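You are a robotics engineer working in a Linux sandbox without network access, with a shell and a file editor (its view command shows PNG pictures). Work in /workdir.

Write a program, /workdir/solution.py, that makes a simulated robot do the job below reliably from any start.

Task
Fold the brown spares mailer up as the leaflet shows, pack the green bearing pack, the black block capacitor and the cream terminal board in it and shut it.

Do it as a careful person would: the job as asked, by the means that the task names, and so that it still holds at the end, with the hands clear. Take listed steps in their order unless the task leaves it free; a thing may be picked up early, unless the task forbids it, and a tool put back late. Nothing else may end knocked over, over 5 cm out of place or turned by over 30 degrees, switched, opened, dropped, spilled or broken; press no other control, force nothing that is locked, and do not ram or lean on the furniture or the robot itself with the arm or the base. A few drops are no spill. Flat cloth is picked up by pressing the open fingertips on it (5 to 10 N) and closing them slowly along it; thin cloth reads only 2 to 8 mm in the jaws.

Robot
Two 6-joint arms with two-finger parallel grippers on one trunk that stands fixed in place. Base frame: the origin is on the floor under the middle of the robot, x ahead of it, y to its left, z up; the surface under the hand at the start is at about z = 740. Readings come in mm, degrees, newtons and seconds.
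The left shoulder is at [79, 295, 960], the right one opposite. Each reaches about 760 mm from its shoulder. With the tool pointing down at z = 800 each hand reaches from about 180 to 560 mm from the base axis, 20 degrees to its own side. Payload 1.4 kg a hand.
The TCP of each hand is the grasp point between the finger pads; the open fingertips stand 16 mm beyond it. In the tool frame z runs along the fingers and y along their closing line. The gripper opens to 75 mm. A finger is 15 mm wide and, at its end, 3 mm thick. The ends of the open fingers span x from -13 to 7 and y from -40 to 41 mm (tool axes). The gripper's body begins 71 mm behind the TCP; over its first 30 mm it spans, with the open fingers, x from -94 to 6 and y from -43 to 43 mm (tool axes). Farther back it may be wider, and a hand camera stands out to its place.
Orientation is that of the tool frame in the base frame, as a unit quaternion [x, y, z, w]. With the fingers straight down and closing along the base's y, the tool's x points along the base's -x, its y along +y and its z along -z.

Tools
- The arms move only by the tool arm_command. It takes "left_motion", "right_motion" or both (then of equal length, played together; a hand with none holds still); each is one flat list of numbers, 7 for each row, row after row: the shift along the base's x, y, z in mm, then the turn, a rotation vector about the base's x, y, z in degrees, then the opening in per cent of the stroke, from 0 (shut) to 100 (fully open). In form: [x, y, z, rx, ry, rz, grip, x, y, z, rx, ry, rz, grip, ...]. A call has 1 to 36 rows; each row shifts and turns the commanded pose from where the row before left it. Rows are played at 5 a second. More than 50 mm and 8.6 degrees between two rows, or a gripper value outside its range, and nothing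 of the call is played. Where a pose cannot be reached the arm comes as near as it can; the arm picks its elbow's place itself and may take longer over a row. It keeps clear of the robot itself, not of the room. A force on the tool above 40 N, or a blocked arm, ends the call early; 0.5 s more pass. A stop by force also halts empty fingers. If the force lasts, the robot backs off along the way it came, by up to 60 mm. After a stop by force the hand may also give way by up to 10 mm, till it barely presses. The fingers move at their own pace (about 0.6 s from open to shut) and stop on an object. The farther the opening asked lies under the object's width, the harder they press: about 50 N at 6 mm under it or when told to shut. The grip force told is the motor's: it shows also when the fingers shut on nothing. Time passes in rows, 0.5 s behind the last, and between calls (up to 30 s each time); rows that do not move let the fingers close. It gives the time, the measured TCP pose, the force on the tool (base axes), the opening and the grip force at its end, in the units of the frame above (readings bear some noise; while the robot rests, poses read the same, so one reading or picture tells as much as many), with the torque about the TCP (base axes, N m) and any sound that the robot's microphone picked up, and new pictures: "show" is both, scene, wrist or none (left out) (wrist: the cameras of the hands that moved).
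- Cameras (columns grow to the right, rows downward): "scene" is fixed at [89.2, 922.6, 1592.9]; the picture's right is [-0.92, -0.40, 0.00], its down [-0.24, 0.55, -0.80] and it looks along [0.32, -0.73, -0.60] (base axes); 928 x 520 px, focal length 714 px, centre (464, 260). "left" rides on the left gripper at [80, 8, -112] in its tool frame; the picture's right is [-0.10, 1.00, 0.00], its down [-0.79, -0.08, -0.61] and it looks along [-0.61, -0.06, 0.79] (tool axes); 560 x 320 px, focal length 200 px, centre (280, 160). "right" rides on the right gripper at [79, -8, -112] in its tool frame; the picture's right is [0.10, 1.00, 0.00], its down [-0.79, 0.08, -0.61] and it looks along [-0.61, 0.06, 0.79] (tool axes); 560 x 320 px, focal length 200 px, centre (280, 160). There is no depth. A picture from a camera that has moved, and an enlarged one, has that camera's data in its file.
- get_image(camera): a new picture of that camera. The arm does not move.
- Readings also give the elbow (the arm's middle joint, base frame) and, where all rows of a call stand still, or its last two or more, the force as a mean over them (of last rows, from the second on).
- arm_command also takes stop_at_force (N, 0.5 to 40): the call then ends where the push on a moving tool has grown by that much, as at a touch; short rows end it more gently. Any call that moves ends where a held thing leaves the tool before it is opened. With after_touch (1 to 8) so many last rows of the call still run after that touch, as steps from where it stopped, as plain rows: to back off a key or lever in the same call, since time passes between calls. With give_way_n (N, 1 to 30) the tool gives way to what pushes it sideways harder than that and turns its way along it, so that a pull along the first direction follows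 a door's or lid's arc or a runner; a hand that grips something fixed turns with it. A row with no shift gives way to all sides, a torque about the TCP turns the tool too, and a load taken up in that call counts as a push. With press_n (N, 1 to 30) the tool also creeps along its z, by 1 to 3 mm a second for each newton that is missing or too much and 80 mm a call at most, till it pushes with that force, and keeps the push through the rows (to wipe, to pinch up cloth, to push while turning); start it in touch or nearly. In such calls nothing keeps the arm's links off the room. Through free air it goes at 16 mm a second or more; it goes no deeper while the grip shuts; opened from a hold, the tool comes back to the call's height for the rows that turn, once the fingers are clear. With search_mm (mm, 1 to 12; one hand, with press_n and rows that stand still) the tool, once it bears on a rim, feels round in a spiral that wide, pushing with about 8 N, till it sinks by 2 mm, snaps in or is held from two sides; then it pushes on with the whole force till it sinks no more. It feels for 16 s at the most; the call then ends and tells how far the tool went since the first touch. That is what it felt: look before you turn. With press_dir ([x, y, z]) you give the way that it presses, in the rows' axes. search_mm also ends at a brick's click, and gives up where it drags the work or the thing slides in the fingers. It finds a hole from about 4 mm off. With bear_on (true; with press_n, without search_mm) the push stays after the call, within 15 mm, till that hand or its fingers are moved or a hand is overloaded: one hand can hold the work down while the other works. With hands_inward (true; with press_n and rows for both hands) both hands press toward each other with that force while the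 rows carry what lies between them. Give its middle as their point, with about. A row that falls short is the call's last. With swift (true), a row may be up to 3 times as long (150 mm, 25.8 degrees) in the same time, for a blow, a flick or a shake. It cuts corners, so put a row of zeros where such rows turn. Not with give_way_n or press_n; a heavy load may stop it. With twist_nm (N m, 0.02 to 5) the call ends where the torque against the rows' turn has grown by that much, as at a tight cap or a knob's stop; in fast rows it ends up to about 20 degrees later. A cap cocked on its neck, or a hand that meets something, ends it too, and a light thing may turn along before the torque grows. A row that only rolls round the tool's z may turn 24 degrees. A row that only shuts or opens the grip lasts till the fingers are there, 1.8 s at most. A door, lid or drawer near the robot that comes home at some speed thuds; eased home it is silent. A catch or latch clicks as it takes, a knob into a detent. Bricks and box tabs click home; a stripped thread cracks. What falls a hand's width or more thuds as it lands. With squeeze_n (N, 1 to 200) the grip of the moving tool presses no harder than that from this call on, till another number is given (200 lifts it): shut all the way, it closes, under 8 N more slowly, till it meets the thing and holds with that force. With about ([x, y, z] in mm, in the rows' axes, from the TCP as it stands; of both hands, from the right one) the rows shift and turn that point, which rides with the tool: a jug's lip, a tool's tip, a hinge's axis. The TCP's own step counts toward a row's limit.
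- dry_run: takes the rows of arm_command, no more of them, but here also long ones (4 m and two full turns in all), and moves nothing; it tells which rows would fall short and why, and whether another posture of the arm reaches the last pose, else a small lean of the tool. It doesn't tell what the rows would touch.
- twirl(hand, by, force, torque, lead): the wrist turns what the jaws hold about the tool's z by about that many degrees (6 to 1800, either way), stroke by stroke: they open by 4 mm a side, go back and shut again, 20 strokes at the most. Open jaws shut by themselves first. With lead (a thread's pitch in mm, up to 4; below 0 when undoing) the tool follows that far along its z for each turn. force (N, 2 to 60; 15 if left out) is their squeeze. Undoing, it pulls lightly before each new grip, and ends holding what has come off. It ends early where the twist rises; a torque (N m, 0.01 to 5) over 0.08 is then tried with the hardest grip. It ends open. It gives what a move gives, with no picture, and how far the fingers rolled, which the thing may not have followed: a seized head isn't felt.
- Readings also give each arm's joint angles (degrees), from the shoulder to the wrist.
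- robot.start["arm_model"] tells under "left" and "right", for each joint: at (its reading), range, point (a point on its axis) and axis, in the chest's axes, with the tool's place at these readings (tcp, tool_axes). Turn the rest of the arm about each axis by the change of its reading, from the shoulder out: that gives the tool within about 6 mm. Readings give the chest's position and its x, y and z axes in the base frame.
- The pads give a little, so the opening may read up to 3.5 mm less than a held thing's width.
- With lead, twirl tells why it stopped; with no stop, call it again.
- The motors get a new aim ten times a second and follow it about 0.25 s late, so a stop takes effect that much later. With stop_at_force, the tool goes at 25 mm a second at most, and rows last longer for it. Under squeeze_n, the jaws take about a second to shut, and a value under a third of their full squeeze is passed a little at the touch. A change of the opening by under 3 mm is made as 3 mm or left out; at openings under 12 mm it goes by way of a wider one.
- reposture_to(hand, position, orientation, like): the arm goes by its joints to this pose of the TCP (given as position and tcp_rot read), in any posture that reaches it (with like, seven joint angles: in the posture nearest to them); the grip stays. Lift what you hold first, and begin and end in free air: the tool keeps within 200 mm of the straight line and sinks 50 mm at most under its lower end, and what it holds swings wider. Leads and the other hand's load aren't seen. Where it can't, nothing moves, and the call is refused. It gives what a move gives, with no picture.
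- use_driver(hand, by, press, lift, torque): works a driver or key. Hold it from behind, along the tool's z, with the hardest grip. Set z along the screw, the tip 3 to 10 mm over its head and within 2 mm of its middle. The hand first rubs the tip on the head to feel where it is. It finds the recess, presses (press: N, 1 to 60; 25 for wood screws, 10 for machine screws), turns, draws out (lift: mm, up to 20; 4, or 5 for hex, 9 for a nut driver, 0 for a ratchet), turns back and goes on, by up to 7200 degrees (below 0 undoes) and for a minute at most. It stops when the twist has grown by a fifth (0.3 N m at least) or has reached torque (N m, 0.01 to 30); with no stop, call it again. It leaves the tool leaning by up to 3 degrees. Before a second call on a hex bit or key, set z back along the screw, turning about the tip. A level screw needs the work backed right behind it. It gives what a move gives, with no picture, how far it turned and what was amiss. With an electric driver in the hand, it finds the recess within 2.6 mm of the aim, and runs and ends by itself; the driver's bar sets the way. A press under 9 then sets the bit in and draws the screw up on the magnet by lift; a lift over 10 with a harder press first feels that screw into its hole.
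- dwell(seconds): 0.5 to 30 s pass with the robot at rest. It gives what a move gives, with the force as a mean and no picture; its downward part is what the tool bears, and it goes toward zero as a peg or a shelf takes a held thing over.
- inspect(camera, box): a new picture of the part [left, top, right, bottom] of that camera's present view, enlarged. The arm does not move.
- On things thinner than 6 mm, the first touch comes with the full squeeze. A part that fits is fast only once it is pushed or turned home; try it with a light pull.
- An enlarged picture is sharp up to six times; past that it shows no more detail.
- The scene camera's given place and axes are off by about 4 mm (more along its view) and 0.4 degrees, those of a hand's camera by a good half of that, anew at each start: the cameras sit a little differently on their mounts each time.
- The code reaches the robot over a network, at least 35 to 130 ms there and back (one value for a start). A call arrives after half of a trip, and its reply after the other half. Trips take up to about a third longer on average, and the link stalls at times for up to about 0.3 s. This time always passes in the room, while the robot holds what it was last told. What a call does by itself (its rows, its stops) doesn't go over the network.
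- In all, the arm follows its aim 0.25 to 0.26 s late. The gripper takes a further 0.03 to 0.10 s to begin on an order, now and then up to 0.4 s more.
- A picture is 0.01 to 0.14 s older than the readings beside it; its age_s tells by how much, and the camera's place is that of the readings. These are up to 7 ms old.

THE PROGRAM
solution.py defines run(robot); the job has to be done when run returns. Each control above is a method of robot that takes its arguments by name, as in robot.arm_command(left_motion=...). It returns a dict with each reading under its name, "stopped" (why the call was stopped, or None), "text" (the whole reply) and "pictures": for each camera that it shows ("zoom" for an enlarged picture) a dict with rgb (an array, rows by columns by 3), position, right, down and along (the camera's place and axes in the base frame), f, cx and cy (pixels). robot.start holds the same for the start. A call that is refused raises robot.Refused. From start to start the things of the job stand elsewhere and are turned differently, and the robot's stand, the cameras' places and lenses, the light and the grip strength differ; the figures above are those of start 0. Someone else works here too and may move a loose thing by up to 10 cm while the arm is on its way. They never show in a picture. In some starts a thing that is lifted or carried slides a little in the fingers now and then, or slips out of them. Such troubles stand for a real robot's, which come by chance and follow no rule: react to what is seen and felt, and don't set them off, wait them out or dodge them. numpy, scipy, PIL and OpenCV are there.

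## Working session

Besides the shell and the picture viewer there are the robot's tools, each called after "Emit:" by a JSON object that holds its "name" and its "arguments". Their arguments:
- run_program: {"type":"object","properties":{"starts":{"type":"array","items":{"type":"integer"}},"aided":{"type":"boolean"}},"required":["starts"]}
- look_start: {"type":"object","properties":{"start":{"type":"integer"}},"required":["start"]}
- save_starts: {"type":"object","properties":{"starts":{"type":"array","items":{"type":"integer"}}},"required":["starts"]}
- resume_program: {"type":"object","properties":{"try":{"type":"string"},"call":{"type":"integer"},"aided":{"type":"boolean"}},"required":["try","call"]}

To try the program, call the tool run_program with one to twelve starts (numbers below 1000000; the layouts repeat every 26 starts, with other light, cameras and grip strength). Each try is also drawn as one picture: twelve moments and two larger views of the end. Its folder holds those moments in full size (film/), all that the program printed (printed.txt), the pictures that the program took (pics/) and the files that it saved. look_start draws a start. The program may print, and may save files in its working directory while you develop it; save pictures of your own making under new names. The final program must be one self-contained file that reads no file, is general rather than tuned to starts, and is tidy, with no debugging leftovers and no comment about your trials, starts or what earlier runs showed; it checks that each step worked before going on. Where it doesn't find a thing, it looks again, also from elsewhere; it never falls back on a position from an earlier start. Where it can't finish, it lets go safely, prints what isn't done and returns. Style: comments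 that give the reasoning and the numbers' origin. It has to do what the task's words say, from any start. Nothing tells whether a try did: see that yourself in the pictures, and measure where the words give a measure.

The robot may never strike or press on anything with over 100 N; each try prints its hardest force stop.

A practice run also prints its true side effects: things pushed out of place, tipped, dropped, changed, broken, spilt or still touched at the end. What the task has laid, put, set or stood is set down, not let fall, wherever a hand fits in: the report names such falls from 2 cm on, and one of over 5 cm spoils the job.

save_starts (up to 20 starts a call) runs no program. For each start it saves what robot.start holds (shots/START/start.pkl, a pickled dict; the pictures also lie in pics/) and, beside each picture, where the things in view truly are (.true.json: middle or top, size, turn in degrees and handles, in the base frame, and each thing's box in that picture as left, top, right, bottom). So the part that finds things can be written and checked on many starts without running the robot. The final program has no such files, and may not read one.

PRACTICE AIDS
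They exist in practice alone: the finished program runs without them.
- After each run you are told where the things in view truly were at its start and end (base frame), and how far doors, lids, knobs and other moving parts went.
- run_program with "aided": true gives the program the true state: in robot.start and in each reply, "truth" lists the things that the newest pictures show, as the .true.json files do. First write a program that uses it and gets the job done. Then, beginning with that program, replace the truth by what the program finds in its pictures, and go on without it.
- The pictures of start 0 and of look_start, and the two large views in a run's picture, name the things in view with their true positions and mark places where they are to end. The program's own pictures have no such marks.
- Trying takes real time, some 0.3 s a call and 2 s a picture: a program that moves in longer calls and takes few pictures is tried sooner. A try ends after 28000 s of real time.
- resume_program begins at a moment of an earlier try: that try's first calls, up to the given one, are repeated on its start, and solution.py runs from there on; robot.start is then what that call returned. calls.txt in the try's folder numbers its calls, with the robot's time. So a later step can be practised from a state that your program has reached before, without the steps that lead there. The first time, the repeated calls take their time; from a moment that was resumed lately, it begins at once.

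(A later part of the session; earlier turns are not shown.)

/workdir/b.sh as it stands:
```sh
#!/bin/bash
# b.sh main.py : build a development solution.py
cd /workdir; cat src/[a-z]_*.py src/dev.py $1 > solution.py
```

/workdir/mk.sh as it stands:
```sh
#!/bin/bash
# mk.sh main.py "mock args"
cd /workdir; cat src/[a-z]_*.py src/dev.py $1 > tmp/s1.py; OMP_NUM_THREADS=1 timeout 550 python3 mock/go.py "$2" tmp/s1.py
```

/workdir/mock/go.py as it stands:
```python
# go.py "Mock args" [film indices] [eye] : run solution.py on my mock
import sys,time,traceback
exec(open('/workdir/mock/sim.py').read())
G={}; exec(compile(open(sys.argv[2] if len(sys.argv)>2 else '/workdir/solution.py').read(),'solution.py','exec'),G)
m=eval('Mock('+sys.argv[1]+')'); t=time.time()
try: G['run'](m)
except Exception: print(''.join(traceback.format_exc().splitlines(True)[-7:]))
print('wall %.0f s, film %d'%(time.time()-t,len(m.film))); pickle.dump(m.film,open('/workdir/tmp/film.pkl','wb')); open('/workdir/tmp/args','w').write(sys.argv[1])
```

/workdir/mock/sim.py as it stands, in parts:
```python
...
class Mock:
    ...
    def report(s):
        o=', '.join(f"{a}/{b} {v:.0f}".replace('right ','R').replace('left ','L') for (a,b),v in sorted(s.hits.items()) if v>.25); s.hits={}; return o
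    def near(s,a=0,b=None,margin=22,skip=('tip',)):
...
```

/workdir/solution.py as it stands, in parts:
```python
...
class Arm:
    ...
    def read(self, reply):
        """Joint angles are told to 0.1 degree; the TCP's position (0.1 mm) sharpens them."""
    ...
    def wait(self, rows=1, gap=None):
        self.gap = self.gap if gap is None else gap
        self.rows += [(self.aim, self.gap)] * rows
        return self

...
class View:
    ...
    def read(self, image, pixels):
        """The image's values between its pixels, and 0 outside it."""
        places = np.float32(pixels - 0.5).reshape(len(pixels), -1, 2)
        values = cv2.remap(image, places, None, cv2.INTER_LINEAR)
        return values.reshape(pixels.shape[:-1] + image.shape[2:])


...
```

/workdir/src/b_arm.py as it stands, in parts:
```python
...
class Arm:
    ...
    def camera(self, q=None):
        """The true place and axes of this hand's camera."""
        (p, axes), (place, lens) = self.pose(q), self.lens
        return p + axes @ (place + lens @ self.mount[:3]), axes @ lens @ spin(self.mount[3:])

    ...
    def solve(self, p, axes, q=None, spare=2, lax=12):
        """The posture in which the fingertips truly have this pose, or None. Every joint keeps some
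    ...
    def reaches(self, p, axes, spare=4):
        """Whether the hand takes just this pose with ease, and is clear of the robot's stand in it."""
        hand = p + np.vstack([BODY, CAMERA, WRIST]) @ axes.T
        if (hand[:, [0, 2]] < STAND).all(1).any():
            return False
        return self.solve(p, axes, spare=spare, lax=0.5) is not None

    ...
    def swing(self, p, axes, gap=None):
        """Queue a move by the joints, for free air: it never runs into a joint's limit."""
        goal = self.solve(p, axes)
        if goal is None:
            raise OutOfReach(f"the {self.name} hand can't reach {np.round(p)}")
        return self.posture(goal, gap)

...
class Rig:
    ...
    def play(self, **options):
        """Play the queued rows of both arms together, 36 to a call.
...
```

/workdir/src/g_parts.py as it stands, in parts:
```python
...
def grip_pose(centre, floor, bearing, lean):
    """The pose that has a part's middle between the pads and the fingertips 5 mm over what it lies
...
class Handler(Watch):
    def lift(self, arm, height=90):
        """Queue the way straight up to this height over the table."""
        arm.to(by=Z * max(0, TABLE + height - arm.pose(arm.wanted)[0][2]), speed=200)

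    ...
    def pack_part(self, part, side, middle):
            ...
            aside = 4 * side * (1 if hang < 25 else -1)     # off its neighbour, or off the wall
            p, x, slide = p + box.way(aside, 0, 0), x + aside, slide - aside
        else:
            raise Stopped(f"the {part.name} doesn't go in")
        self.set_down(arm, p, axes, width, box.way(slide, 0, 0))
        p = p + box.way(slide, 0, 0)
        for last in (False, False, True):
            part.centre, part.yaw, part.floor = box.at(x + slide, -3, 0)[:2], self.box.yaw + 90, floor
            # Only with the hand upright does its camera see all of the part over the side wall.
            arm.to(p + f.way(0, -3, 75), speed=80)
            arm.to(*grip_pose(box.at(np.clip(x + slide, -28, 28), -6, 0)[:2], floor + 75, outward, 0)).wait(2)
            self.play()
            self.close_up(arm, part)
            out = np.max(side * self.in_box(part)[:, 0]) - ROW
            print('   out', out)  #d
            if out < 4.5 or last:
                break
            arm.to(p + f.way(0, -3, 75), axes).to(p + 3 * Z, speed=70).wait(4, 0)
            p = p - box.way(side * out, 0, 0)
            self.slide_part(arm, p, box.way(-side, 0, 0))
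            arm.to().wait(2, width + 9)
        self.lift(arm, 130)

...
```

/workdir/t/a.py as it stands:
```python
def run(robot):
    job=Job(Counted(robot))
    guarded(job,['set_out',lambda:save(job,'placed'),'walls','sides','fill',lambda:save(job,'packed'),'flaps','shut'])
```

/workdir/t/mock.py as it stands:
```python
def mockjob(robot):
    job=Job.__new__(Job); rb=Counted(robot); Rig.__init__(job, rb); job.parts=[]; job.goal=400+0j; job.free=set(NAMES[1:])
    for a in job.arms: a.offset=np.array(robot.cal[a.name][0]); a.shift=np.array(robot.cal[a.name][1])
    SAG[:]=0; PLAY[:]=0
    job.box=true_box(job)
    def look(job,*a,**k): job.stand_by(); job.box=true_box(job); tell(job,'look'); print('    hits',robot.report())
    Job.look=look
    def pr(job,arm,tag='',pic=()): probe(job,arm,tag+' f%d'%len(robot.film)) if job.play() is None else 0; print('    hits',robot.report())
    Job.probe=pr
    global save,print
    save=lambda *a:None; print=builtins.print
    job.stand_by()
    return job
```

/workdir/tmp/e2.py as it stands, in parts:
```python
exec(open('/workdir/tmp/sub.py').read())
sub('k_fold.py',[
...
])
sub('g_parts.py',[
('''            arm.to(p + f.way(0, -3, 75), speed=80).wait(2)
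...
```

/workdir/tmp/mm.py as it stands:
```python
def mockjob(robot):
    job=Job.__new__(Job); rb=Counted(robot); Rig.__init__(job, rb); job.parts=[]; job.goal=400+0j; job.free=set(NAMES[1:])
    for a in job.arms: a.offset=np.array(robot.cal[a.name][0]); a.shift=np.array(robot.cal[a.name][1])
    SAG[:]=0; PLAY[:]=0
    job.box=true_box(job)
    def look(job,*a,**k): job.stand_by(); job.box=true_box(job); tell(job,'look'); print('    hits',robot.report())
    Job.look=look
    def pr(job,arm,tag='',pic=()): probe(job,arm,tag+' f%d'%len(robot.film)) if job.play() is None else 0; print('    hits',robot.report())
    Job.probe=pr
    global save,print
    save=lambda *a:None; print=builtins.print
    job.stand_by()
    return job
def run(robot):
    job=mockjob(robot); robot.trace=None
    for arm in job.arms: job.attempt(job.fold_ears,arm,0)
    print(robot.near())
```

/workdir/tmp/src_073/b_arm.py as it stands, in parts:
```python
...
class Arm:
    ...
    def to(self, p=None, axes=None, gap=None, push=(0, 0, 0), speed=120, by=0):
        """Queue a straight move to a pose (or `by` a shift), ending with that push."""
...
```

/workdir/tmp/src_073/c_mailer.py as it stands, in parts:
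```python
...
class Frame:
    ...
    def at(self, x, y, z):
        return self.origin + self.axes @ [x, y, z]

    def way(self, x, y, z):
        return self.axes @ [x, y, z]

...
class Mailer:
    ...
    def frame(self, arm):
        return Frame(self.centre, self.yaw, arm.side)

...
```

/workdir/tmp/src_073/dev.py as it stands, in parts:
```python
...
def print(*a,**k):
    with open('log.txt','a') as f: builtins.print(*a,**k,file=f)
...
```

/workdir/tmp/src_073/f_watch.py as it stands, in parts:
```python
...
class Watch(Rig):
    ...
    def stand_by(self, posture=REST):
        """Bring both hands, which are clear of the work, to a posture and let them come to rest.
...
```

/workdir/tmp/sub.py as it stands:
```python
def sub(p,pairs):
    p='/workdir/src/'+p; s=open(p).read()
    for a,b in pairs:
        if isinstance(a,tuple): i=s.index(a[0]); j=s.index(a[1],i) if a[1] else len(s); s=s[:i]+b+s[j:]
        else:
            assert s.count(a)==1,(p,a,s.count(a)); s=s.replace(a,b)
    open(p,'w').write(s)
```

```bash
cd /workdir; cat > t/m1.py <<'EOF'
def run(robot):
    job=mockjob(robot); robot.trace=None
    for arm in job.arms:
        f,box=job.box.frame(arm),job.box.frame(job.right); outward=job.box.yaw+(0 if arm.side>0 else 180)
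        for x in (-47,0,47):
            p,axes=grip_pose(box.at(x,-3,0)[:2],743,outward,20)
            arm.swing(p+f.way(0,-3,75),axes,60); job.play()
            P,A=grip_pose(box.at(np.clip(x,-28,28),-6,0)[:2],743+75,outward,0)
            print(arm.name,x,arm.reaches(P,A),arm.solve(P,A)); arm.to(P,A); job.play()
            c,ax=arm.camera(); print('   cam',f.axes.T@(c-f.origin))
            job.lift(arm,130); job.stand_by()
    print(robot.near(), robot.report())
EOF
cat t/mock.py t/m1.py > tmp/mm.py; OMP_NUM_THREADS=1 timeout 300 ./mk.sh tmp/mm.py "blank=(418,-2,-88),edge=300,rigid=True,angles={'front wall':89,'back wall':90,'lid':-14,'left outer wall':90,'right outer wall':90,'left wall top':82,'right wall top':82,'left inner wall':98,'right inner wall':98,'left front ear':90,'left back ear':90,'right front ear':90,'right back ear':90,'right lid wing':19,'left lid wing':19}" 2>&1 | tail -20; ./b.sh t/a.py
```

```text
left -47 True [ 39.6  54.2  57.1  72.9  88.5 -46. ]
   cam [111.1   1.4 211. ]
left 0 True [ 42.   61.3  43.7  79.3  88.5 -43.7]
   cam [ 83.1   1.4 210.9]
left 47 False [ 44.2  68.7  29.   85.   88.6 -41.6]
   cam [ 57.8  -1.1 209.4]
right -47 True [ 47.2  59.2  47.7  70.9  89.7 -45.9]
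   cam [ 55.8   0.5 210.8]
right 0 True [ 44.8  52.8  59.6  65.3  89.7 -48.3]
   cam [ 83.8   0.6 210.8]
right 47 True [ 42.2  47.9  68.7  61.2  89.7 -50.9]
   cam [111.7   0.6 210.8]
Lfinger/Rlid wing 21@88, Llid wing/Rfinger 19@121 
wall 9 s, film 203
```

```bash
cd /workdir; cat > tmp/e3.py <<'EOF'
exec(open('/workdir/tmp/sub.py').read())
sub('g_parts.py',[
('''            # Only with the hand upright does its camera see all of the part over the side wall.
            arm.to(p + f.way(0, -3, 75), speed=80)
            arm.to(*grip_pose(box.at(np.clip(x + slide, -28, 28), -6, 0)[:2], floor + 75, outward, 0)).wait(2)
            self.play()
''','''            arm.to(p + f.way(0, -3, 75), speed=80)
            if side == arm.side:    # upright, so that its camera sees all of the part over the side wall
                arm.to(*grip_pose(f.at(28, -6, 0)[:2], floor + 75, outward, 0))
            arm.wait(2)
            self.play()
'''),
])
EOF
python3 tmp/e3.py; ./b.sh t/a.py; python3 -c "import ast;ast.parse(open('solution.py').read())"; cat > final.sh <<'EOF'
#!/bin/bash
# final.sh : build the deliverable (no dev lines)
cd /workdir; cat src/[a-z]_*.py | grep -v -E '#d$' > solution.py; python3 -c "import ast;ast.parse(open('solution.py').read())"; wc -l solution.py
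EOF
chmod +x final.sh
```

```text
(no output)
```

Emit:
{"name": "run_program", "arguments": {"starts": [57,61,55,65,68,71,72,73,74,75,76,77], "aided": true}}

```text
start 57: the program ran to its end; ended at 843 s after 394 calls; force stops 0; side effects: none; picture: runs/074_start57/film.png
truly, at the start (base frame, mm): brown spares mailer middle [412.0, 86.0, 742.0], turned -84.0 degrees; green bearing pack middle [565.0, 330.0, 749.0], turned -128.0 degrees; brown spares mailer inside top [416.0, 87.0, 743.0], turned -84.0 degrees; black block capacitor middle [476.0, 472.0, 750.0], turned -70.0 degrees; cream terminal board middle [504.0, -232.0, 751.0], turned 81.0 degrees; brown spares mailer right front ear middle [340.0, -32.0, 742.0], turned to -0.0 degrees (shut 90.0, open 0.0); brown spares mailer left front ear middle [317.0, 187.0, 742.0], turned to -0.0 degrees (shut 90.0, open 0.0); brown spares mailer left inner wall middle [393.0, 267.0, 742.0], turned to -0.0 degrees (shut 90.0, open 0.0); brown spares mailer front wall middle [327.0, 78.0, 742.0], turned to -0.0 degrees (shut 90.0, open 0.0); brown spares mailer left wall top middle [396.0, 235.0, 742.0], turned to -0.0 degrees (shut 90.0, open 0.0); brown spares mailer left outer wall middle [400.0, 203.0, 742.0], turned to -0.0 degrees (shut 90.0, open 0.0); brown spares mailer right outer wall middle [424.0, -30.0, 742.0], turned to -0.0 degrees (shut 90.0, open 0.0); brown spares mailer right wall top middle [428.0, -63.0, 742.0], turned to -0.0 degrees (shut 90.0, open 0.0); brown spares mailer right inner wall middle [431.0, -94.0, 742.0], turned to -0.0 degrees (shut 90.0, open 0.0); brown spares mailer left back ear middle [484.0, 204.0, 742.0], turned to -0.0 degrees (shut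 90.0, open 0.0); brown spares mailer right back ear middle [507.0, -14.0, 742.0], turned to -0.0 degrees (shut 90.0, open 0.0)
truly, at the end (base frame, mm): brown spares mailer middle [415.0, 20.0, 741.0], turned -82.0 degrees; green bearing pack middle [412.0, 16.0, 752.0], turned -173.0 degrees; brown spares mailer inside top [419.0, 20.0, 743.0], turned -82.0 degrees; cream terminal board middle [421.0, -28.0, 754.0], turned -171.0 degrees; brown spares mailer left wall top middle [404.0, 104.0, 800.0], turned to 81.4 degrees (shut 90.0, open 0.0); brown spares mailer left front ear middle [372.0, 100.0, 770.0], turned to 89.5 degrees (shut 90.0, open 0.0); brown spares mailer left outer wall middle [404.0, 107.0, 771.0], turned to 89.6 degrees (shut 90.0, open 0.0); brown spares mailer left lid wing middle [405.0, 95.0, 776.0], turned to 91.7 degrees (shut 90.0, open 0.0); brown spares mailer right wall top middle [426.0, -65.0, 800.0], turned to 79.8 degrees (shut 90.0, open 0.0); brown spares mailer left inner wall middle [405.0, 100.0, 772.0], turned to 97.8 degrees (shut 90.0, open 0.0); brown spares mailer right front ear middle [395.0, -69.0, 770.0], turned to 89.5 degrees (shut 90.0, open 0.0); brown spares mailer left back ear middle [435.0, 108.0, 769.0], turned to 89.5 degrees (shut 90.0, open 0.0); brown spares mailer right outer wall middle [427.0, -68.0, 771.0], turned to 89.6 degrees (shut 90.0, open 0.0); brown spares mailer right lid wing middle [425.0, -55.0, 776.0], turned to 94.1 degrees (shut 90.0, open 0.0); brown spares mailer right inner wall middle [426.0, -61.0, 772.0], turned to 99.4 degrees (shut 90.0, open 0.0); brown spares mailer lid middle [415.0, 20.0, 797.0], turned to 91.1 degrees (shut 90.0, open 0.0)
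truly, parts that move: brown spares mailer right front ear turns from 90 (shut) to 0 (open) degrees: -0 at the start, -15.5 to 149.6 on the way, 89.5 at the end; brown spares mailer left front ear turns from 90 (shut) to 0 (open) degrees: -0 at the start, -15.5 to 152.1 on the way, 89.5 at the end; brown spares mailer left inner wall turns from 90 (shut) to 0 (open) degrees: -0 at the start, -0.5 to 101.7 on the way, 97.8 at the end; brown spares mailer front wall turns from 90 (shut) to 0 (open) degrees: -0 at the start, -0 to 142.1 on the way, 89.1 at the end; brown spares mailer left wall top turns from 90 (shut) to 0 (open) degrees: -0 at the start, -0 to 98.6 on the way, 81.4 at the end; brown spares mailer left outer wall turns from 90 (shut) to 0 (open) degrees: -0 at the start, -0.1 to 90.4 on the way, 89.6 at the end; brown spares mailer right outer wall turns from 90 (shut) to 0 (open) degrees: -0 at the start, -0.1 to 90.5 on the way, 89.6 at the end; brown spares mailer right wall top turns from 90 (shut) to 0 (open) degrees: -0 at the start, -0.1 to 92.3 on the way, 79.8 at the end

start 61: the program ran to its end; ended at 1047 s after 546 calls; force stops 0; side effects: none; picture: runs/074_start61/film.png
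truly, at the start (base frame, mm): brown spares mailer middle [405.0, 148.0, 742.0], turned -166.0 degrees; green bearing pack middle [332.0, 437.0, 749.0], turned 170.0 degrees; brown spares mailer inside top [405.0, 144.0, 743.0], turned -166.0 degrees; black block capacitor middle [499.0, 367.0, 750.0], turned -144.0 degrees; cream terminal board middle [266.0, -216.0, 751.0], turned -49.0 degrees; brown spares mailer right back ear middle [319.0, 40.0, 742.0], turned to -0.0 degrees (shut 90.0, open 0.0); brown spares mailer right lid wing middle [351.0, -41.0, 742.0], turned to -0.0 degrees (shut 90.0, open 0.0); brown spares mailer right front ear middle [277.0, 203.0, 742.0], turned to -0.0 degrees (shut 90.0, open 0.0); brown spares mailer right inner wall middle [228.0, 104.0, 742.0], turned to -0.0 degrees (shut 90.0, open 0.0); brown spares mailer right wall top middle [259.0, 111.0, 742.0], turned to -0.0 degrees (shut 90.0, open 0.0); brown spares mailer right outer wall middle [291.0, 119.0, 742.0], turned to -0.0 degrees (shut 90.0, open 0.0); brown spares mailer front wall middle [384.0, 231.0, 742.0], turned to -0.0 degrees (shut 90.0, open 0.0); brown spares mailer back wall middle [425.0, 65.0, 742.0], turned to -0.1 degrees (shut 90.0, open 0.0); brown spares mailer lid middle [446.0, -16.0, 742.0], turned to -0.0 degrees (shut 90.0, open 0.0); brown spares mailer tuck flap middle [466.0, -94.0, 742.0], turned to 0.0 degrees (shut 90.0, open 0.0); brown spares mailer left front ear middle [490.0, 256.0, 742.0], turned to -0.0 degrees (shut 90.0, open 0.0)
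truly, at the end (base frame, mm): brown spares mailer middle [409.0, -7.0, 741.0], turned -87.0 degrees; green bearing pack middle [403.0, 34.0, 752.0], turned 93.0 degrees; brown spares mailer inside top [413.0, -6.0, 743.0], turned -87.0 degrees; black block capacitor middle [408.0, -12.0, 753.0], turned -177.0 degrees; cream terminal board middle [407.0, -51.0, 754.0], turned -177.0 degrees; brown spares mailer right wall top middle [412.0, -92.0, 800.0], turned to 81.6 degrees (shut 90.0, open 0.0); brown spares mailer left wall top middle [405.0, 79.0, 800.0], turned to 78.8 degrees (shut 90.0, open 0.0); brown spares mailer right outer wall middle [413.0, -95.0, 771.0], turned to 89.6 degrees (shut 90.0, open 0.0); brown spares mailer right lid wing middle [412.0, -82.0, 776.0], turned to 94.5 degrees (shut 90.0, open 0.0); brown spares mailer right inner wall middle [412.0, -88.0, 772.0], turned to 97.6 degrees (shut 90.0, open 0.0); brown spares mailer left outer wall middle [404.0, 82.0, 771.0], turned to 89.6 degrees (shut 90.0, open 0.0); brown spares mailer left inner wall middle [405.0, 75.0, 772.0], turned to 100.3 degrees (shut 90.0, open 0.0); brown spares mailer left lid wing middle [406.0, 69.0, 776.0], turned to 94.7 degrees (shut 90.0, open 0.0); brown spares mailer lid middle [409.0, -6.0, 797.0], turned to 91.3 degrees (shut 90.0, open 0.0); brown spares mailer front wall middle [352.0, -9.0, 770.0], turned to 89.2 degrees (shut 90.0, open 0.0); brown spares mailer tuck flap middle [355.0, -9.0, 769.0], turned to 88.2 degrees (shut 90.0, open 0.0)
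truly, parts that move: brown spares mailer right back ear turns from 90 (shut) to 0 (open) degrees: -0 at the start, -2.2 to 145.9 on the way, 89.5 at the end; brown spares mailer right lid wing turns from 90 (shut) to 0 (open) degrees: -0 at the start, -0.6 to 161.1 on the way, 94.5 at the end; brown spares mailer right front ear turns from 90 (shut) to 0 (open) degrees: -0 at the start, -14.1 to 155 on the way, 89.5 at the end; brown spares mailer right inner wall turns from 90 (shut) to 0 (open) degrees: -0 at the start, -0.3 to 102.9 on the way, 97.6 at the end; brown spares mailer right wall top turns from 90 (shut) to 0 (open) degrees: -0 at the start, -0 to 98.4 on the way, 81.6 at the end; brown spares mailer right outer wall turns from 90 (shut) to 0 (open) degrees: -0 at the start, -0.1 to 90.4 on the way, 89.6 at the end; brown spares mailer front wall turns from 90 (shut) to 0 (open) degrees: -0 at the start, -0 to 141.6 on the way, 89.2 at the end; brown spares mailer back wall turns from 90 (shut) to 0 (open) degrees: -0.1 at the start, -0.1 to 135.6 on the way, 91.3 at the end

start 55: the program ran to its end; ended at 905 s after 419 calls; force stops 2, the hardest at 40 N; side effects: none; picture: runs/074_start55/film.png
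truly, at the start (base frame, mm): brown spares mailer middle [348.0, -19.0, 742.0], turned 146.0 degrees; green bearing pack middle [305.0, 221.0, 749.0], turned 139.0 degrees; brown spares mailer inside top [346.0, -22.0, 743.0], turned 146.0 degrees; black block capacitor middle [423.0, 243.0, 750.0], turned -169.0 degrees; cream terminal board middle [347.0, -373.0, 751.0], turned -84.0 degrees; brown spares mailer right front ear middle [303.0, 112.0, 742.0], turned to -0.0 degrees (shut 90.0, open 0.0); brown spares mailer back wall middle [300.0, -90.0, 742.0], turned to -0.1 degrees (shut 90.0, open 0.0); brown spares mailer lid middle [254.0, -160.0, 742.0], turned to -0.0 degrees (shut 90.0, open 0.0); brown spares mailer left lid wing middle [335.0, -215.0, 742.0], turned to -0.0 degrees (shut 90.0, open 0.0); brown spares mailer left back ear middle [393.0, -150.0, 742.0], turned to -0.0 degrees (shut 90.0, open 0.0); brown spares mailer right outer wall middle [250.0, 46.0, 742.0], turned to -0.0 degrees (shut 90.0, open 0.0); brown spares mailer right wall top middle [223.0, 64.0, 742.0], turned to -0.0 degrees (shut 90.0, open 0.0); brown spares mailer front wall middle [395.0, 52.0, 742.0], turned to -0.0 degrees (shut 90.0, open 0.0); brown spares mailer right inner wall middle [197.0, 82.0, 742.0], turned to -0.0 degrees (shut 90.0, open 0.0); brown spares mailer right lid wing middle [172.0, -106.0, 742.0], turned to -0.0 degrees (shut 90.0, open 0.0); brown spares mailer tuck flap middle [210.0, -227.0, 742.0], turned to 0.0 degrees (shut 90.0, open 0.0)
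truly, at the end (base frame, mm): brown spares mailer middle [418.0, 2.0, 741.0], turned -82.0 degrees; green bearing pack middle [412.0, 42.0, 752.0], turned 98.0 degrees; brown spares mailer inside top [422.0, 3.0, 743.0], turned -82.0 degrees; black block capacitor middle [415.0, -4.0, 753.0], turned 9.0 degrees; brown spares mailer left wall top middle [407.0, 87.0, 800.0], turned to 81.5 degrees (shut 90.0, open 0.0); brown spares mailer left front ear middle [375.0, 82.0, 770.0], turned to 89.5 degrees (shut 90.0, open 0.0); brown spares mailer right wall top middle [429.0, -82.0, 800.0], turned to 79.8 degrees (shut 90.0, open 0.0); brown spares mailer left outer wall middle [406.0, 90.0, 771.0], turned to 89.6 degrees (shut 90.0, open 0.0); brown spares mailer left lid wing middle [408.0, 77.0, 776.0], turned to 94.0 degrees (shut 90.0, open 0.0); brown spares mailer left inner wall middle [407.0, 83.0, 772.0], turned to 97.7 degrees (shut 90.0, open 0.0); brown spares mailer right front ear middle [398.0, -86.0, 770.0], turned to 89.5 degrees (shut 90.0, open 0.0); brown spares mailer left back ear middle [437.0, 91.0, 769.0], turned to 89.5 degrees (shut 90.0, open 0.0); brown spares mailer right outer wall middle [430.0, -85.0, 771.0], turned to 89.6 degrees (shut 90.0, open 0.0); brown spares mailer right lid wing middle [428.0, -73.0, 776.0], turned to 91.9 degrees (shut 90.0, open 0.0); brown spares mailer right inner wall middle [429.0, -78.0, 772.0], turned to 99.4 degrees (shut 90.0, open 0.0); brown spares mailer lid middle [418.0, 2.0, 797.0], turned to 91.1 degrees (shut 90.0, open 0.0)
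truly, parts that move: brown spares mailer right front ear turns from 90 (shut) to 0 (open) degrees: -0 at the start, -13.1 to 152.2 on the way, 89.5 at the end; brown spares mailer back wall turns from 90 (shut) to 0 (open) degrees: -0.1 at the start, -0.1 to 140.5 on the way, 91.3 at the end; brown spares mailer lid turns from 90 (shut) to 0 (open) degrees: -0 at the start, -46.8 to 91.1 on the way, 91.1 at the end; brown spares mailer left lid wing turns from 90 (shut) to 0 (open) degrees: -0 at the start, -0 to 159 on the way, 94 at the end; brown spares mailer left back ear turns from 90 (shut) to 0 (open) degrees: -0 at the start, -11.7 to 144.8 on the way, 89.5 at the end; brown spares mailer right outer wall turns from 90 (shut) to 0 (open) degrees: -0 at the start, -0.1 to 90.5 on the way, 89.6 at the end; brown spares mailer right wall top turns from 90 (shut) to 0 (open) degrees: -0 at the start, -0 to 91.8 on the way, 79.8 at the end; brown spares mailer front wall turns from 90 (shut) to 0 (open) degrees: -0 at the start, -0 to 141.1 on the way, 89.1 at the end

start 65: the program ran to its end; ended at 143 s after 31 calls; force stops 0; side effects: none; picture: runs/074_start65/film.png
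truly, at the start (base frame, mm): brown spares mailer middle [408.0, 33.0, 742.0], turned -70.0 degrees; green bearing pack middle [488.0, 294.0, 749.0], turned -94.0 degrees; brown spares mailer inside top [411.0, 34.0, 743.0], turned -70.0 degrees; black block capacitor middle [391.0, 344.0, 750.0], turned -33.0 degrees; cream terminal board middle [475.0, -297.0, 751.0], turned 77.0 degrees; brown spares mailer right front ear middle [367.0, -100.0, 742.0], turned to -0.0 degrees (shut 90.0, open 0.0); brown spares mailer front wall middle [328.0, 3.0, 742.0], turned to -0.0 degrees (shut 90.0, open 0.0); brown spares mailer right outer wall middle [449.0, -77.0, 742.0], turned to -0.0 degrees (shut 90.0, open 0.0); brown spares mailer left inner wall middle [344.0, 203.0, 742.0], turned to -0.0 degrees (shut 90.0, open 0.0); brown spares mailer right wall top middle [460.0, -108.0, 742.0], turned to -0.0 degrees (shut 90.0, open 0.0); brown spares mailer left wall top middle [355.0, 173.0, 742.0], turned to -0.0 degrees (shut 90.0, open 0.0); brown spares mailer right inner wall middle [471.0, -138.0, 742.0], turned to -0.0 degrees (shut 90.0, open 0.0); brown spares mailer left outer wall middle [367.0, 143.0, 742.0], turned to -0.0 degrees (shut 90.0, open 0.0); brown spares mailer left front ear middle [291.0, 106.0, 742.0], turned to -0.0 degrees (shut 90.0, open 0.0); brown spares mailer left back ear middle [448.0, 165.0, 742.0], turned to -0.0 degrees (shut 90.0, open 0.0); brown spares mailer right back ear middle [525.0, -41.0, 742.0], turned to -0.0 degrees (shut 90.0, open 0.0)
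truly, at the end (base frame, mm): brown spares mailer middle [408.0, 33.0, 742.0], turned -70.0 degrees; green bearing pack middle [488.0, 294.0, 749.0], turned -94.0 degrees; brown spares mailer inside top [411.0, 34.0, 743.0], turned -70.0 degrees; black block capacitor middle [391.0, 344.0, 750.0], turned -33.0 degrees; cream terminal board middle [475.0, -297.0, 751.0], turned 77.0 degrees; brown spares mailer left back ear middle [448.0, 165.0, 742.0], turned to -0.0 degrees (shut 90.0, open 0.0); brown spares mailer right inner wall middle [471.0, -138.0, 742.0], turned to -0.0 degrees (shut 90.0, open 0.0); brown spares mailer left lid wing middle [533.0, 184.0, 742.0], turned to -0.0 degrees (shut 90.0, open 0.0); brown spares mailer right wall top middle [460.0, -108.0, 742.0], turned to -0.0 degrees (shut 90.0, open 0.0); brown spares mailer left wall top middle [355.0, 173.0, 742.0], turned to -0.0 degrees (shut 90.0, open 0.0); brown spares mailer left outer wall middle [367.0, 143.0, 742.0], turned to -0.0 degrees (shut 90.0, open 0.0); brown spares mailer left inner wall middle [344.0, 203.0, 742.0], turned to -0.0 degrees (shut 90.0, open 0.0); brown spares mailer right outer wall middle [449.0, -77.0, 742.0], turned to -0.0 degrees (shut 90.0, open 0.0); brown spares mailer right front ear middle [367.0, -100.0, 742.0], turned to -0.0 degrees (shut 90.0, open 0.0); brown spares mailer back wall middle [488.0, 63.0, 742.0], turned to -0.1 degrees (shut 90.0, open 0.0); brown spares mailer lid middle [567.0, 92.0, 742.0], turned to -0.0 degrees (shut 90.0, open 0.0)
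truly, parts that move: brown spares mailer right front ear turns from 90 (shut) to 0 (open) degrees: -0 at the start, -0 to -0 on the way, -0 at the end; brown spares mailer front wall turns from 90 (shut) to 0 (open) degrees: -0 at the start, -0 to -0 on the way, -0 at the end; brown spares mailer right outer wall turns from 90 (shut) to 0 (open) degrees: -0 at the start, -0 to -0 on the way, -0 at the end; brown spares mailer left inner wall turns from 90 (shut) to 0 (open) degrees: -0 at the start, -0 to -0 on the way, -0 at the end; brown spares mailer right wall top turns from 90 (shut) to 0 (open) degrees: -0 at the start, -0 to -0 on the way, -0 at the end; brown spares mailer left wall top turns from 90 (shut) to 0 (open) degrees: -0 at the start, -0 to -0 on the way, -0 at the end; brown spares mailer right inner wall turns from 90 (shut) to 0 (open) degrees: -0 at the start, -0 to -0 on the way, -0 at the end; brown spares mailer left outer wall turns from 90 (shut) to 0 (open) degrees: -0 at the start, -0 to -0 on the way, -0 at the end
FAILED  self.find(part, views)
    ~~~~~~~~~^^^^^^^^^^^^^
  File "solution.py", line 1166, in find
    raise Stuck(f"the {part.name} was not found")
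<run_path>.Stuck: the black block capacitor was not found

start 68: the program ran to its end; ended at 849 s after 416 calls; force stops 0; side effects: none; picture: runs/074_start68/film.png
truly, at the start (base frame, mm): brown spares mailer middle [380.0, 100.0, 742.0], turned -111.0 degrees; green bearing pack middle [540.0, 225.0, 749.0], turned -122.0 degrees; brown spares mailer inside top [384.0, 99.0, 743.0], turned -111.0 degrees; black block capacitor middle [589.0, 393.0, 750.0], turned 100.0 degrees; cream terminal board middle [489.0, -236.0, 751.0], turned 22.0 degrees; brown spares mailer right front ear middle [262.0, 29.0, 742.0], turned to -0.0 degrees (shut 90.0, open 0.0); brown spares mailer right wall top middle [325.0, -39.0, 742.0], turned to -0.0 degrees (shut 90.0, open 0.0); brown spares mailer right outer wall middle [337.0, -9.0, 742.0], turned to -0.0 degrees (shut 90.0, open 0.0); brown spares mailer right inner wall middle [314.0, -69.0, 742.0], turned to -0.0 degrees (shut 90.0, open 0.0); brown spares mailer front wall middle [301.0, 131.0, 742.0], turned to -0.0 degrees (shut 90.0, open 0.0); brown spares mailer right back ear middle [418.0, -33.0, 742.0], turned to -0.0 degrees (shut 90.0, open 0.0); brown spares mailer back wall middle [460.0, 69.0, 742.0], turned to -0.1 degrees (shut 90.0, open 0.0); brown spares mailer right lid wing middle [503.0, -53.0, 742.0], turned to -0.0 degrees (shut 90.0, open 0.0); brown spares mailer left front ear middle [342.0, 233.0, 742.0], turned to -0.0 degrees (shut 90.0, open 0.0); brown spares mailer left outer wall middle [423.0, 210.0, 742.0], turned to -0.0 degrees (shut 90.0, open 0.0); brown spares mailer lid middle [538.0, 38.0, 742.0], turned to -0.0 degrees (shut 90.0, open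 0.0)
truly, at the end (base frame, mm): brown spares mailer middle [407.0, 10.0, 741.0], turned -88.0 degrees; brown spares mailer inside top [411.0, 10.0, 743.0], turned -88.0 degrees; cream terminal board middle [404.0, -34.0, 754.0], turned -178.0 degrees; brown spares mailer left wall top middle [404.0, 95.0, 800.0], turned to 81.1 degrees (shut 90.0, open 0.0); brown spares mailer right wall top middle [410.0, -75.0, 800.0], turned to 82.4 degrees (shut 90.0, open 0.0); brown spares mailer left front ear middle [372.0, 94.0, 770.0], turned to 89.5 degrees (shut 90.0, open 0.0); brown spares mailer left outer wall middle [404.0, 98.0, 771.0], turned to 89.6 degrees (shut 90.0, open 0.0); brown spares mailer left lid wing middle [405.0, 86.0, 776.0], turned to 93.3 degrees (shut 90.0, open 0.0); brown spares mailer left inner wall middle [404.0, 91.0, 772.0], turned to 98.1 degrees (shut 90.0, open 0.0); brown spares mailer right front ear middle [378.0, -76.0, 770.0], turned to 89.5 degrees (shut 90.0, open 0.0); brown spares mailer right outer wall middle [410.0, -79.0, 771.0], turned to 89.6 degrees (shut 90.0, open 0.0); brown spares mailer right lid wing middle [410.0, -66.0, 776.0], turned to 93.4 degrees (shut 90.0, open 0.0); brown spares mailer right inner wall middle [410.0, -72.0, 772.0], turned to 96.8 degrees (shut 90.0, open 0.0); brown spares mailer left back ear middle [435.0, 96.0, 769.0], turned to 89.5 degrees (shut 90.0, open 0.0); brown spares mailer lid middle [408.0, 10.0, 797.0], turned to 91.1 degrees (shut 90.0, open 0.0); brown spares mailer right back ear middle [441.0, -74.0, 769.0], turned to 89.5 degrees (shut 90.0, open 0.0)
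truly, parts that move: brown spares mailer right front ear turns from 90 (shut) to 0 (open) degrees: -0 at the start, -34.7 to 155.2 on the way, 89.5 at the end; brown spares mailer right wall top turns from 90 (shut) to 0 (open) degrees: -0 at the start, -0 to 98.4 on the way, 82.4 at the end; brown spares mailer right outer wall turns from 90 (shut) to 0 (open) degrees: -0 at the start, -0.1 to 90.6 on the way, 89.6 at the end; brown spares mailer right inner wall turns from 90 (shut) to 0 (open) degrees: -0 at the start, -0.1 to 106 on the way, 96.8 at the end; brown spares mailer front wall turns from 90 (shut) to 0 (open) degrees: -0 at the start, -0 to 148.5 on the way, 89.1 at the end; brown spares mailer right back ear turns from 90 (shut) to 0 (open) degrees: -0 at the start, -3.2 to 147.9 on the way, 89.5 at the end; brown spares mailer back wall turns from 90 (shut) to 0 (open) degrees: -0.1 at the start, -0.1 to 136.2 on the way, 91.3 at the end; brown spares mailer right lid wing turns from 90 (shut) to 0 (open) degrees: -0 at the start, -0 to 158.2 on the way, 93.4 at the end

start 71: the program ran to its end; ended at 869 s after 414 calls; force stops 0; side effects: none; picture: runs/074_start71/film.png
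truly, at the start (base frame, mm): brown spares mailer middle [408.0, 32.0, 742.0], turned -153.0 degrees; green bearing pack middle [306.0, 298.0, 749.0], turned -29.0 degrees; brown spares mailer inside top [410.0, 28.0, 743.0], turned -153.0 degrees; black block capacitor middle [524.0, 265.0, 750.0], turned 73.0 degrees; cream terminal board middle [317.0, -369.0, 751.0], turned -3.0 degrees; brown spares mailer right inner wall middle [247.0, -52.0, 742.0], turned to -0.0 degrees (shut 90.0, open 0.0); brown spares mailer right wall top middle [275.0, -37.0, 742.0], turned to -0.0 degrees (shut 90.0, open 0.0); brown spares mailer right outer wall middle [304.0, -22.0, 742.0], turned to -0.0 degrees (shut 90.0, open 0.0); brown spares mailer right back ear middle [349.0, -93.0, 742.0], turned to -0.0 degrees (shut 90.0, open 0.0); brown spares mailer right front ear middle [272.0, 56.0, 742.0], turned to -0.0 degrees (shut 90.0, open 0.0); brown spares mailer right lid wing middle [399.0, -164.0, 742.0], turned to -0.0 degrees (shut 90.0, open 0.0); brown spares mailer front wall middle [369.0, 108.0, 742.0], turned to -0.0 degrees (shut 90.0, open 0.0); brown spares mailer back wall middle [448.0, -44.0, 742.0], turned to -0.1 degrees (shut 90.0, open 0.0); brown spares mailer lid middle [486.0, -118.0, 742.0], turned to -0.0 degrees (shut 90.0, open 0.0); brown spares mailer left front ear middle [467.0, 157.0, 742.0], turned to -0.0 degrees (shut 90.0, open 0.0); brown spares mailer left outer wall middle [513.0, 86.0, 742.0], turned to -0.0 degrees (shut 90.0, open 0.0)
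truly, at the end (base frame, mm): brown spares mailer middle [412.0, 11.0, 741.0], turned -87.0 degrees; brown spares mailer inside top [416.0, 11.0, 743.0], turned -87.0 degrees; brown spares mailer left wall top middle [407.0, 96.0, 800.0], turned to 81.1 degrees (shut 90.0, open 0.0); brown spares mailer right wall top middle [416.0, -74.0, 800.0], turned to 81.5 degrees (shut 90.0, open 0.0); brown spares mailer left front ear middle [375.0, 94.0, 770.0], turned to 89.5 degrees (shut 90.0, open 0.0); brown spares mailer left outer wall middle [407.0, 99.0, 771.0], turned to 89.6 degrees (shut 90.0, open 0.0); brown spares mailer left lid wing middle [408.0, 88.0, 776.0], turned to 90.8 degrees (shut 90.0, open 0.0); brown spares mailer left inner wall middle [408.0, 92.0, 772.0], turned to 98.1 degrees (shut 90.0, open 0.0); brown spares mailer right front ear middle [384.0, -76.0, 770.0], turned to 89.5 degrees (shut 90.0, open 0.0); brown spares mailer right outer wall middle [416.0, -77.0, 771.0], turned to 89.6 degrees (shut 90.0, open 0.0); brown spares mailer right lid wing middle [416.0, -65.0, 776.0], turned to 92.8 degrees (shut 90.0, open 0.0); brown spares mailer right inner wall middle [416.0, -70.0, 772.0], turned to 97.7 degrees (shut 90.0, open 0.0); brown spares mailer left back ear middle [438.0, 98.0, 769.0], turned to 89.5 degrees (shut 90.0, open 0.0); brown spares mailer lid middle [412.0, 11.0, 797.0], turned to 91.1 degrees (shut 90.0, open 0.0); brown spares mailer right back ear middle [447.0, -72.0, 769.0], turned to 89.5 degrees (shut 90.0, open 0.0); brown spares mailer front wall middle [355.0, 8.0, 770.0], turned to 89.1 degrees (shut 90.0, open 0.0)
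truly, parts that move: brown spares mailer right inner wall turns from 90 (shut) to 0 (open) degrees: -0 at the start, -0.3 to 109.9 on the way, 97.7 at the end; brown spares mailer right wall top turns from 90 (shut) to 0 (open) degrees: -0 at the start, -0 to 99 on the way, 81.5 at the end; brown spares mailer right outer wall turns from 90 (shut) to 0 (open) degrees: -0 at the start, -0.1 to 90.4 on the way, 89.6 at the end; brown spares mailer right back ear turns from 90 (shut) to 0 (open) degrees: -0 at the start, -5.2 to 146.1 on the way, 89.5 at the end; brown spares mailer right front ear turns from 90 (shut) to 0 (open) degrees: -0 at the start, -28.4 to 147.2 on the way, 89.5 at the end; brown spares mailer right lid wing turns from 90 (shut) to 0 (open) degrees: -0 at the start, -0 to 157.7 on the way, 92.8 at the end; brown spares mailer front wall turns from 90 (shut) to 0 (open) degrees: -0 at the start, -0 to 147.1 on the way, 89.1 at the end; brown spares mailer back wall turns from 90 (shut) to 0 (open) degrees: -0.1 at the start, -0.1 to 137.3 on the way, 91.3 at the end

start 72: the program ran to its end; ended at 907 s after 424 calls; force stops 0; side effects: none; picture: runs/074_start72/film.png
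truly, at the start (base frame, mm): brown spares mailer middle [345.0, 20.0, 742.0], turned -46.0 degrees; green bearing pack middle [375.0, 310.0, 749.0], turned 134.0 degrees; brown spares mailer inside top [348.0, 23.0, 743.0], turned -46.0 degrees; black block capacitor middle [259.0, 279.0, 750.0], turned -80.0 degrees; cream terminal board middle [345.0, -245.0, 751.0], turned 30.0 degrees; brown spares mailer left back ear middle [330.0, 158.0, 742.0], turned to -0.0 degrees (shut 90.0, open 0.0); brown spares mailer left lid wing middle [400.0, 209.0, 742.0], turned to -0.0 degrees (shut 90.0, open 0.0); brown spares mailer front wall middle [284.0, -39.0, 742.0], turned to -0.0 degrees (shut 90.0, open 0.0); brown spares mailer left wall top middle [242.0, 128.0, 742.0], turned to -0.0 degrees (shut 90.0, open 0.0); brown spares mailer left outer wall middle [264.0, 105.0, 742.0], turned to -0.0 degrees (shut 90.0, open 0.0); brown spares mailer left inner wall middle [220.0, 151.0, 742.0], turned to -0.0 degrees (shut 90.0, open 0.0); brown spares mailer left front ear middle [208.0, 41.0, 742.0], turned to -0.0 degrees (shut 90.0, open 0.0); brown spares mailer right front ear middle [360.0, -117.0, 742.0], turned to -0.0 degrees (shut 90.0, open 0.0); brown spares mailer back wall middle [407.0, 79.0, 742.0], turned to -0.1 degrees (shut 90.0, open 0.0); brown spares mailer lid middle [468.0, 137.0, 742.0], turned to -0.0 degrees (shut 90.0, open 0.0); brown spares mailer right outer wall middle [426.0, -65.0, 742.0], turned to -0.0 degrees (shut 90.0, open 0.0)
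truly, at the end (base frame, mm): brown spares mailer middle [411.0, 0.0, 741.0], turned -89.0 degrees; brown spares mailer inside top [415.0, 0.0, 743.0], turned -89.0 degrees; cream terminal board middle [411.0, -45.0, 754.0], turned 1.0 degrees; brown spares mailer right wall top middle [411.0, -85.0, 800.0], turned to 78.7 degrees (shut 90.0, open 0.0); brown spares mailer left wall top middle [410.0, 86.0, 800.0], turned to 81.4 degrees (shut 90.0, open 0.0); brown spares mailer right front ear middle [379.0, -85.0, 770.0], turned to 89.5 degrees (shut 90.0, open 0.0); brown spares mailer left front ear middle [378.0, 85.0, 770.0], turned to 89.5 degrees (shut 90.0, open 0.0); brown spares mailer right outer wall middle [411.0, -88.0, 771.0], turned to 89.6 degrees (shut 90.0, open 0.0); brown spares mailer right lid wing middle [412.0, -75.0, 776.0], turned to 93.3 degrees (shut 90.0, open 0.0); brown spares mailer right inner wall middle [411.0, -81.0, 772.0], turned to 100.5 degrees (shut 90.0, open 0.0); brown spares mailer left outer wall middle [410.0, 89.0, 771.0], turned to 89.6 degrees (shut 90.0, open 0.0); brown spares mailer left lid wing middle [410.0, 76.0, 776.0], turned to 93.4 degrees (shut 90.0, open 0.0); brown spares mailer left inner wall middle [410.0, 82.0, 772.0], turned to 97.8 degrees (shut 90.0, open 0.0); brown spares mailer right back ear middle [442.0, -84.0, 769.0], turned to 89.5 degrees (shut 90.0, open 0.0); brown spares mailer left back ear middle [441.0, 86.0, 769.0], turned to 89.5 degrees (shut 90.0, open 0.0); brown spares mailer lid middle [411.0, 0.0, 797.0], turned to 91.1 degrees (shut 90.0, open 0.0)
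truly, parts that move: brown spares mailer left back ear turns from 90 (shut) to 0 (open) degrees: -0 at the start, -2.9 to 148.3 on the way, 89.5 at the end; brown spares mailer left lid wing turns from 90 (shut) to 0 (open) degrees: -0 at the start, -0 to 158.1 on the way, 93.4 at the end; brown spares mailer front wall turns from 90 (shut) to 0 (open) degrees: -0 at the start, -0 to 147.5 on the way, 89.1 at the end; brown spares mailer left wall top turns from 90 (shut) to 0 (open) degrees: -0 at the start, -0.1 to 98.4 on the way, 81.4 at the end; brown spares mailer left outer wall turns from 90 (shut) to 0 (open) degrees: -0 at the start, -0.1 to 90.4 on the way, 89.6 at the end; brown spares mailer left inner wall turns from 90 (shut) to 0 (open) degrees: -0 at the start, -0.3 to 102.8 on the way, 97.8 at the end; brown spares mailer left front ear turns from 90 (shut) to 0 (open) degrees: -0 at the start, -30.2 to 148 on the way, 89.5 at the end; brown spares mailer right front ear turns from 90 (shut) to 0 (open) degrees: -0 at the start, -30.2 to 152.1 on the way, 89.5 at the end

start 73: the program ran to its end; ended at 806 s after 384 calls; force stops 0; side effects: none; picture: runs/074_start73/film.png
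truly, at the start (base frame, mm): brown spares mailer middle [417.0, 68.0, 742.0], turned -74.0 degrees; green bearing pack middle [324.0, 344.0, 749.0], turned -179.0 degrees; brown spares mailer inside top [421.0, 69.0, 743.0], turned -74.0 degrees; black block capacitor middle [467.0, 368.0, 750.0], turned -173.0 degrees; cream terminal board middle [501.0, -198.0, 751.0], turned -19.0 degrees; brown spares mailer left inner wall middle [367.0, 243.0, 742.0], turned to -0.0 degrees (shut 90.0, open 0.0); brown spares mailer left wall top middle [376.0, 212.0, 742.0], turned to -0.0 degrees (shut 90.0, open 0.0); brown spares mailer front wall middle [335.0, 45.0, 742.0], turned to -0.0 degrees (shut 90.0, open 0.0); brown spares mailer left front ear middle [306.0, 151.0, 742.0], turned to -0.0 degrees (shut 90.0, open 0.0); brown spares mailer left outer wall middle [385.0, 181.0, 742.0], turned to -0.0 degrees (shut 90.0, open 0.0); brown spares mailer right front ear middle [366.0, -61.0, 742.0], turned to -0.0 degrees (shut 90.0, open 0.0); brown spares mailer left back ear middle [468.0, 197.0, 742.0], turned to -0.0 degrees (shut 90.0, open 0.0); brown spares mailer right outer wall middle [449.0, -45.0, 742.0], turned to -0.0 degrees (shut 90.0, open 0.0); brown spares mailer right wall top middle [458.0, -76.0, 742.0], turned to -0.0 degrees (shut 90.0, open 0.0); brown spares mailer right inner wall middle [467.0, -106.0, 742.0], turned to -0.0 degrees (shut 90.0, open 0.0); brown spares mailer back wall middle [499.0, 92.0, 742.0], turned to -0.1 degrees (shut 90.0, open 0.0)
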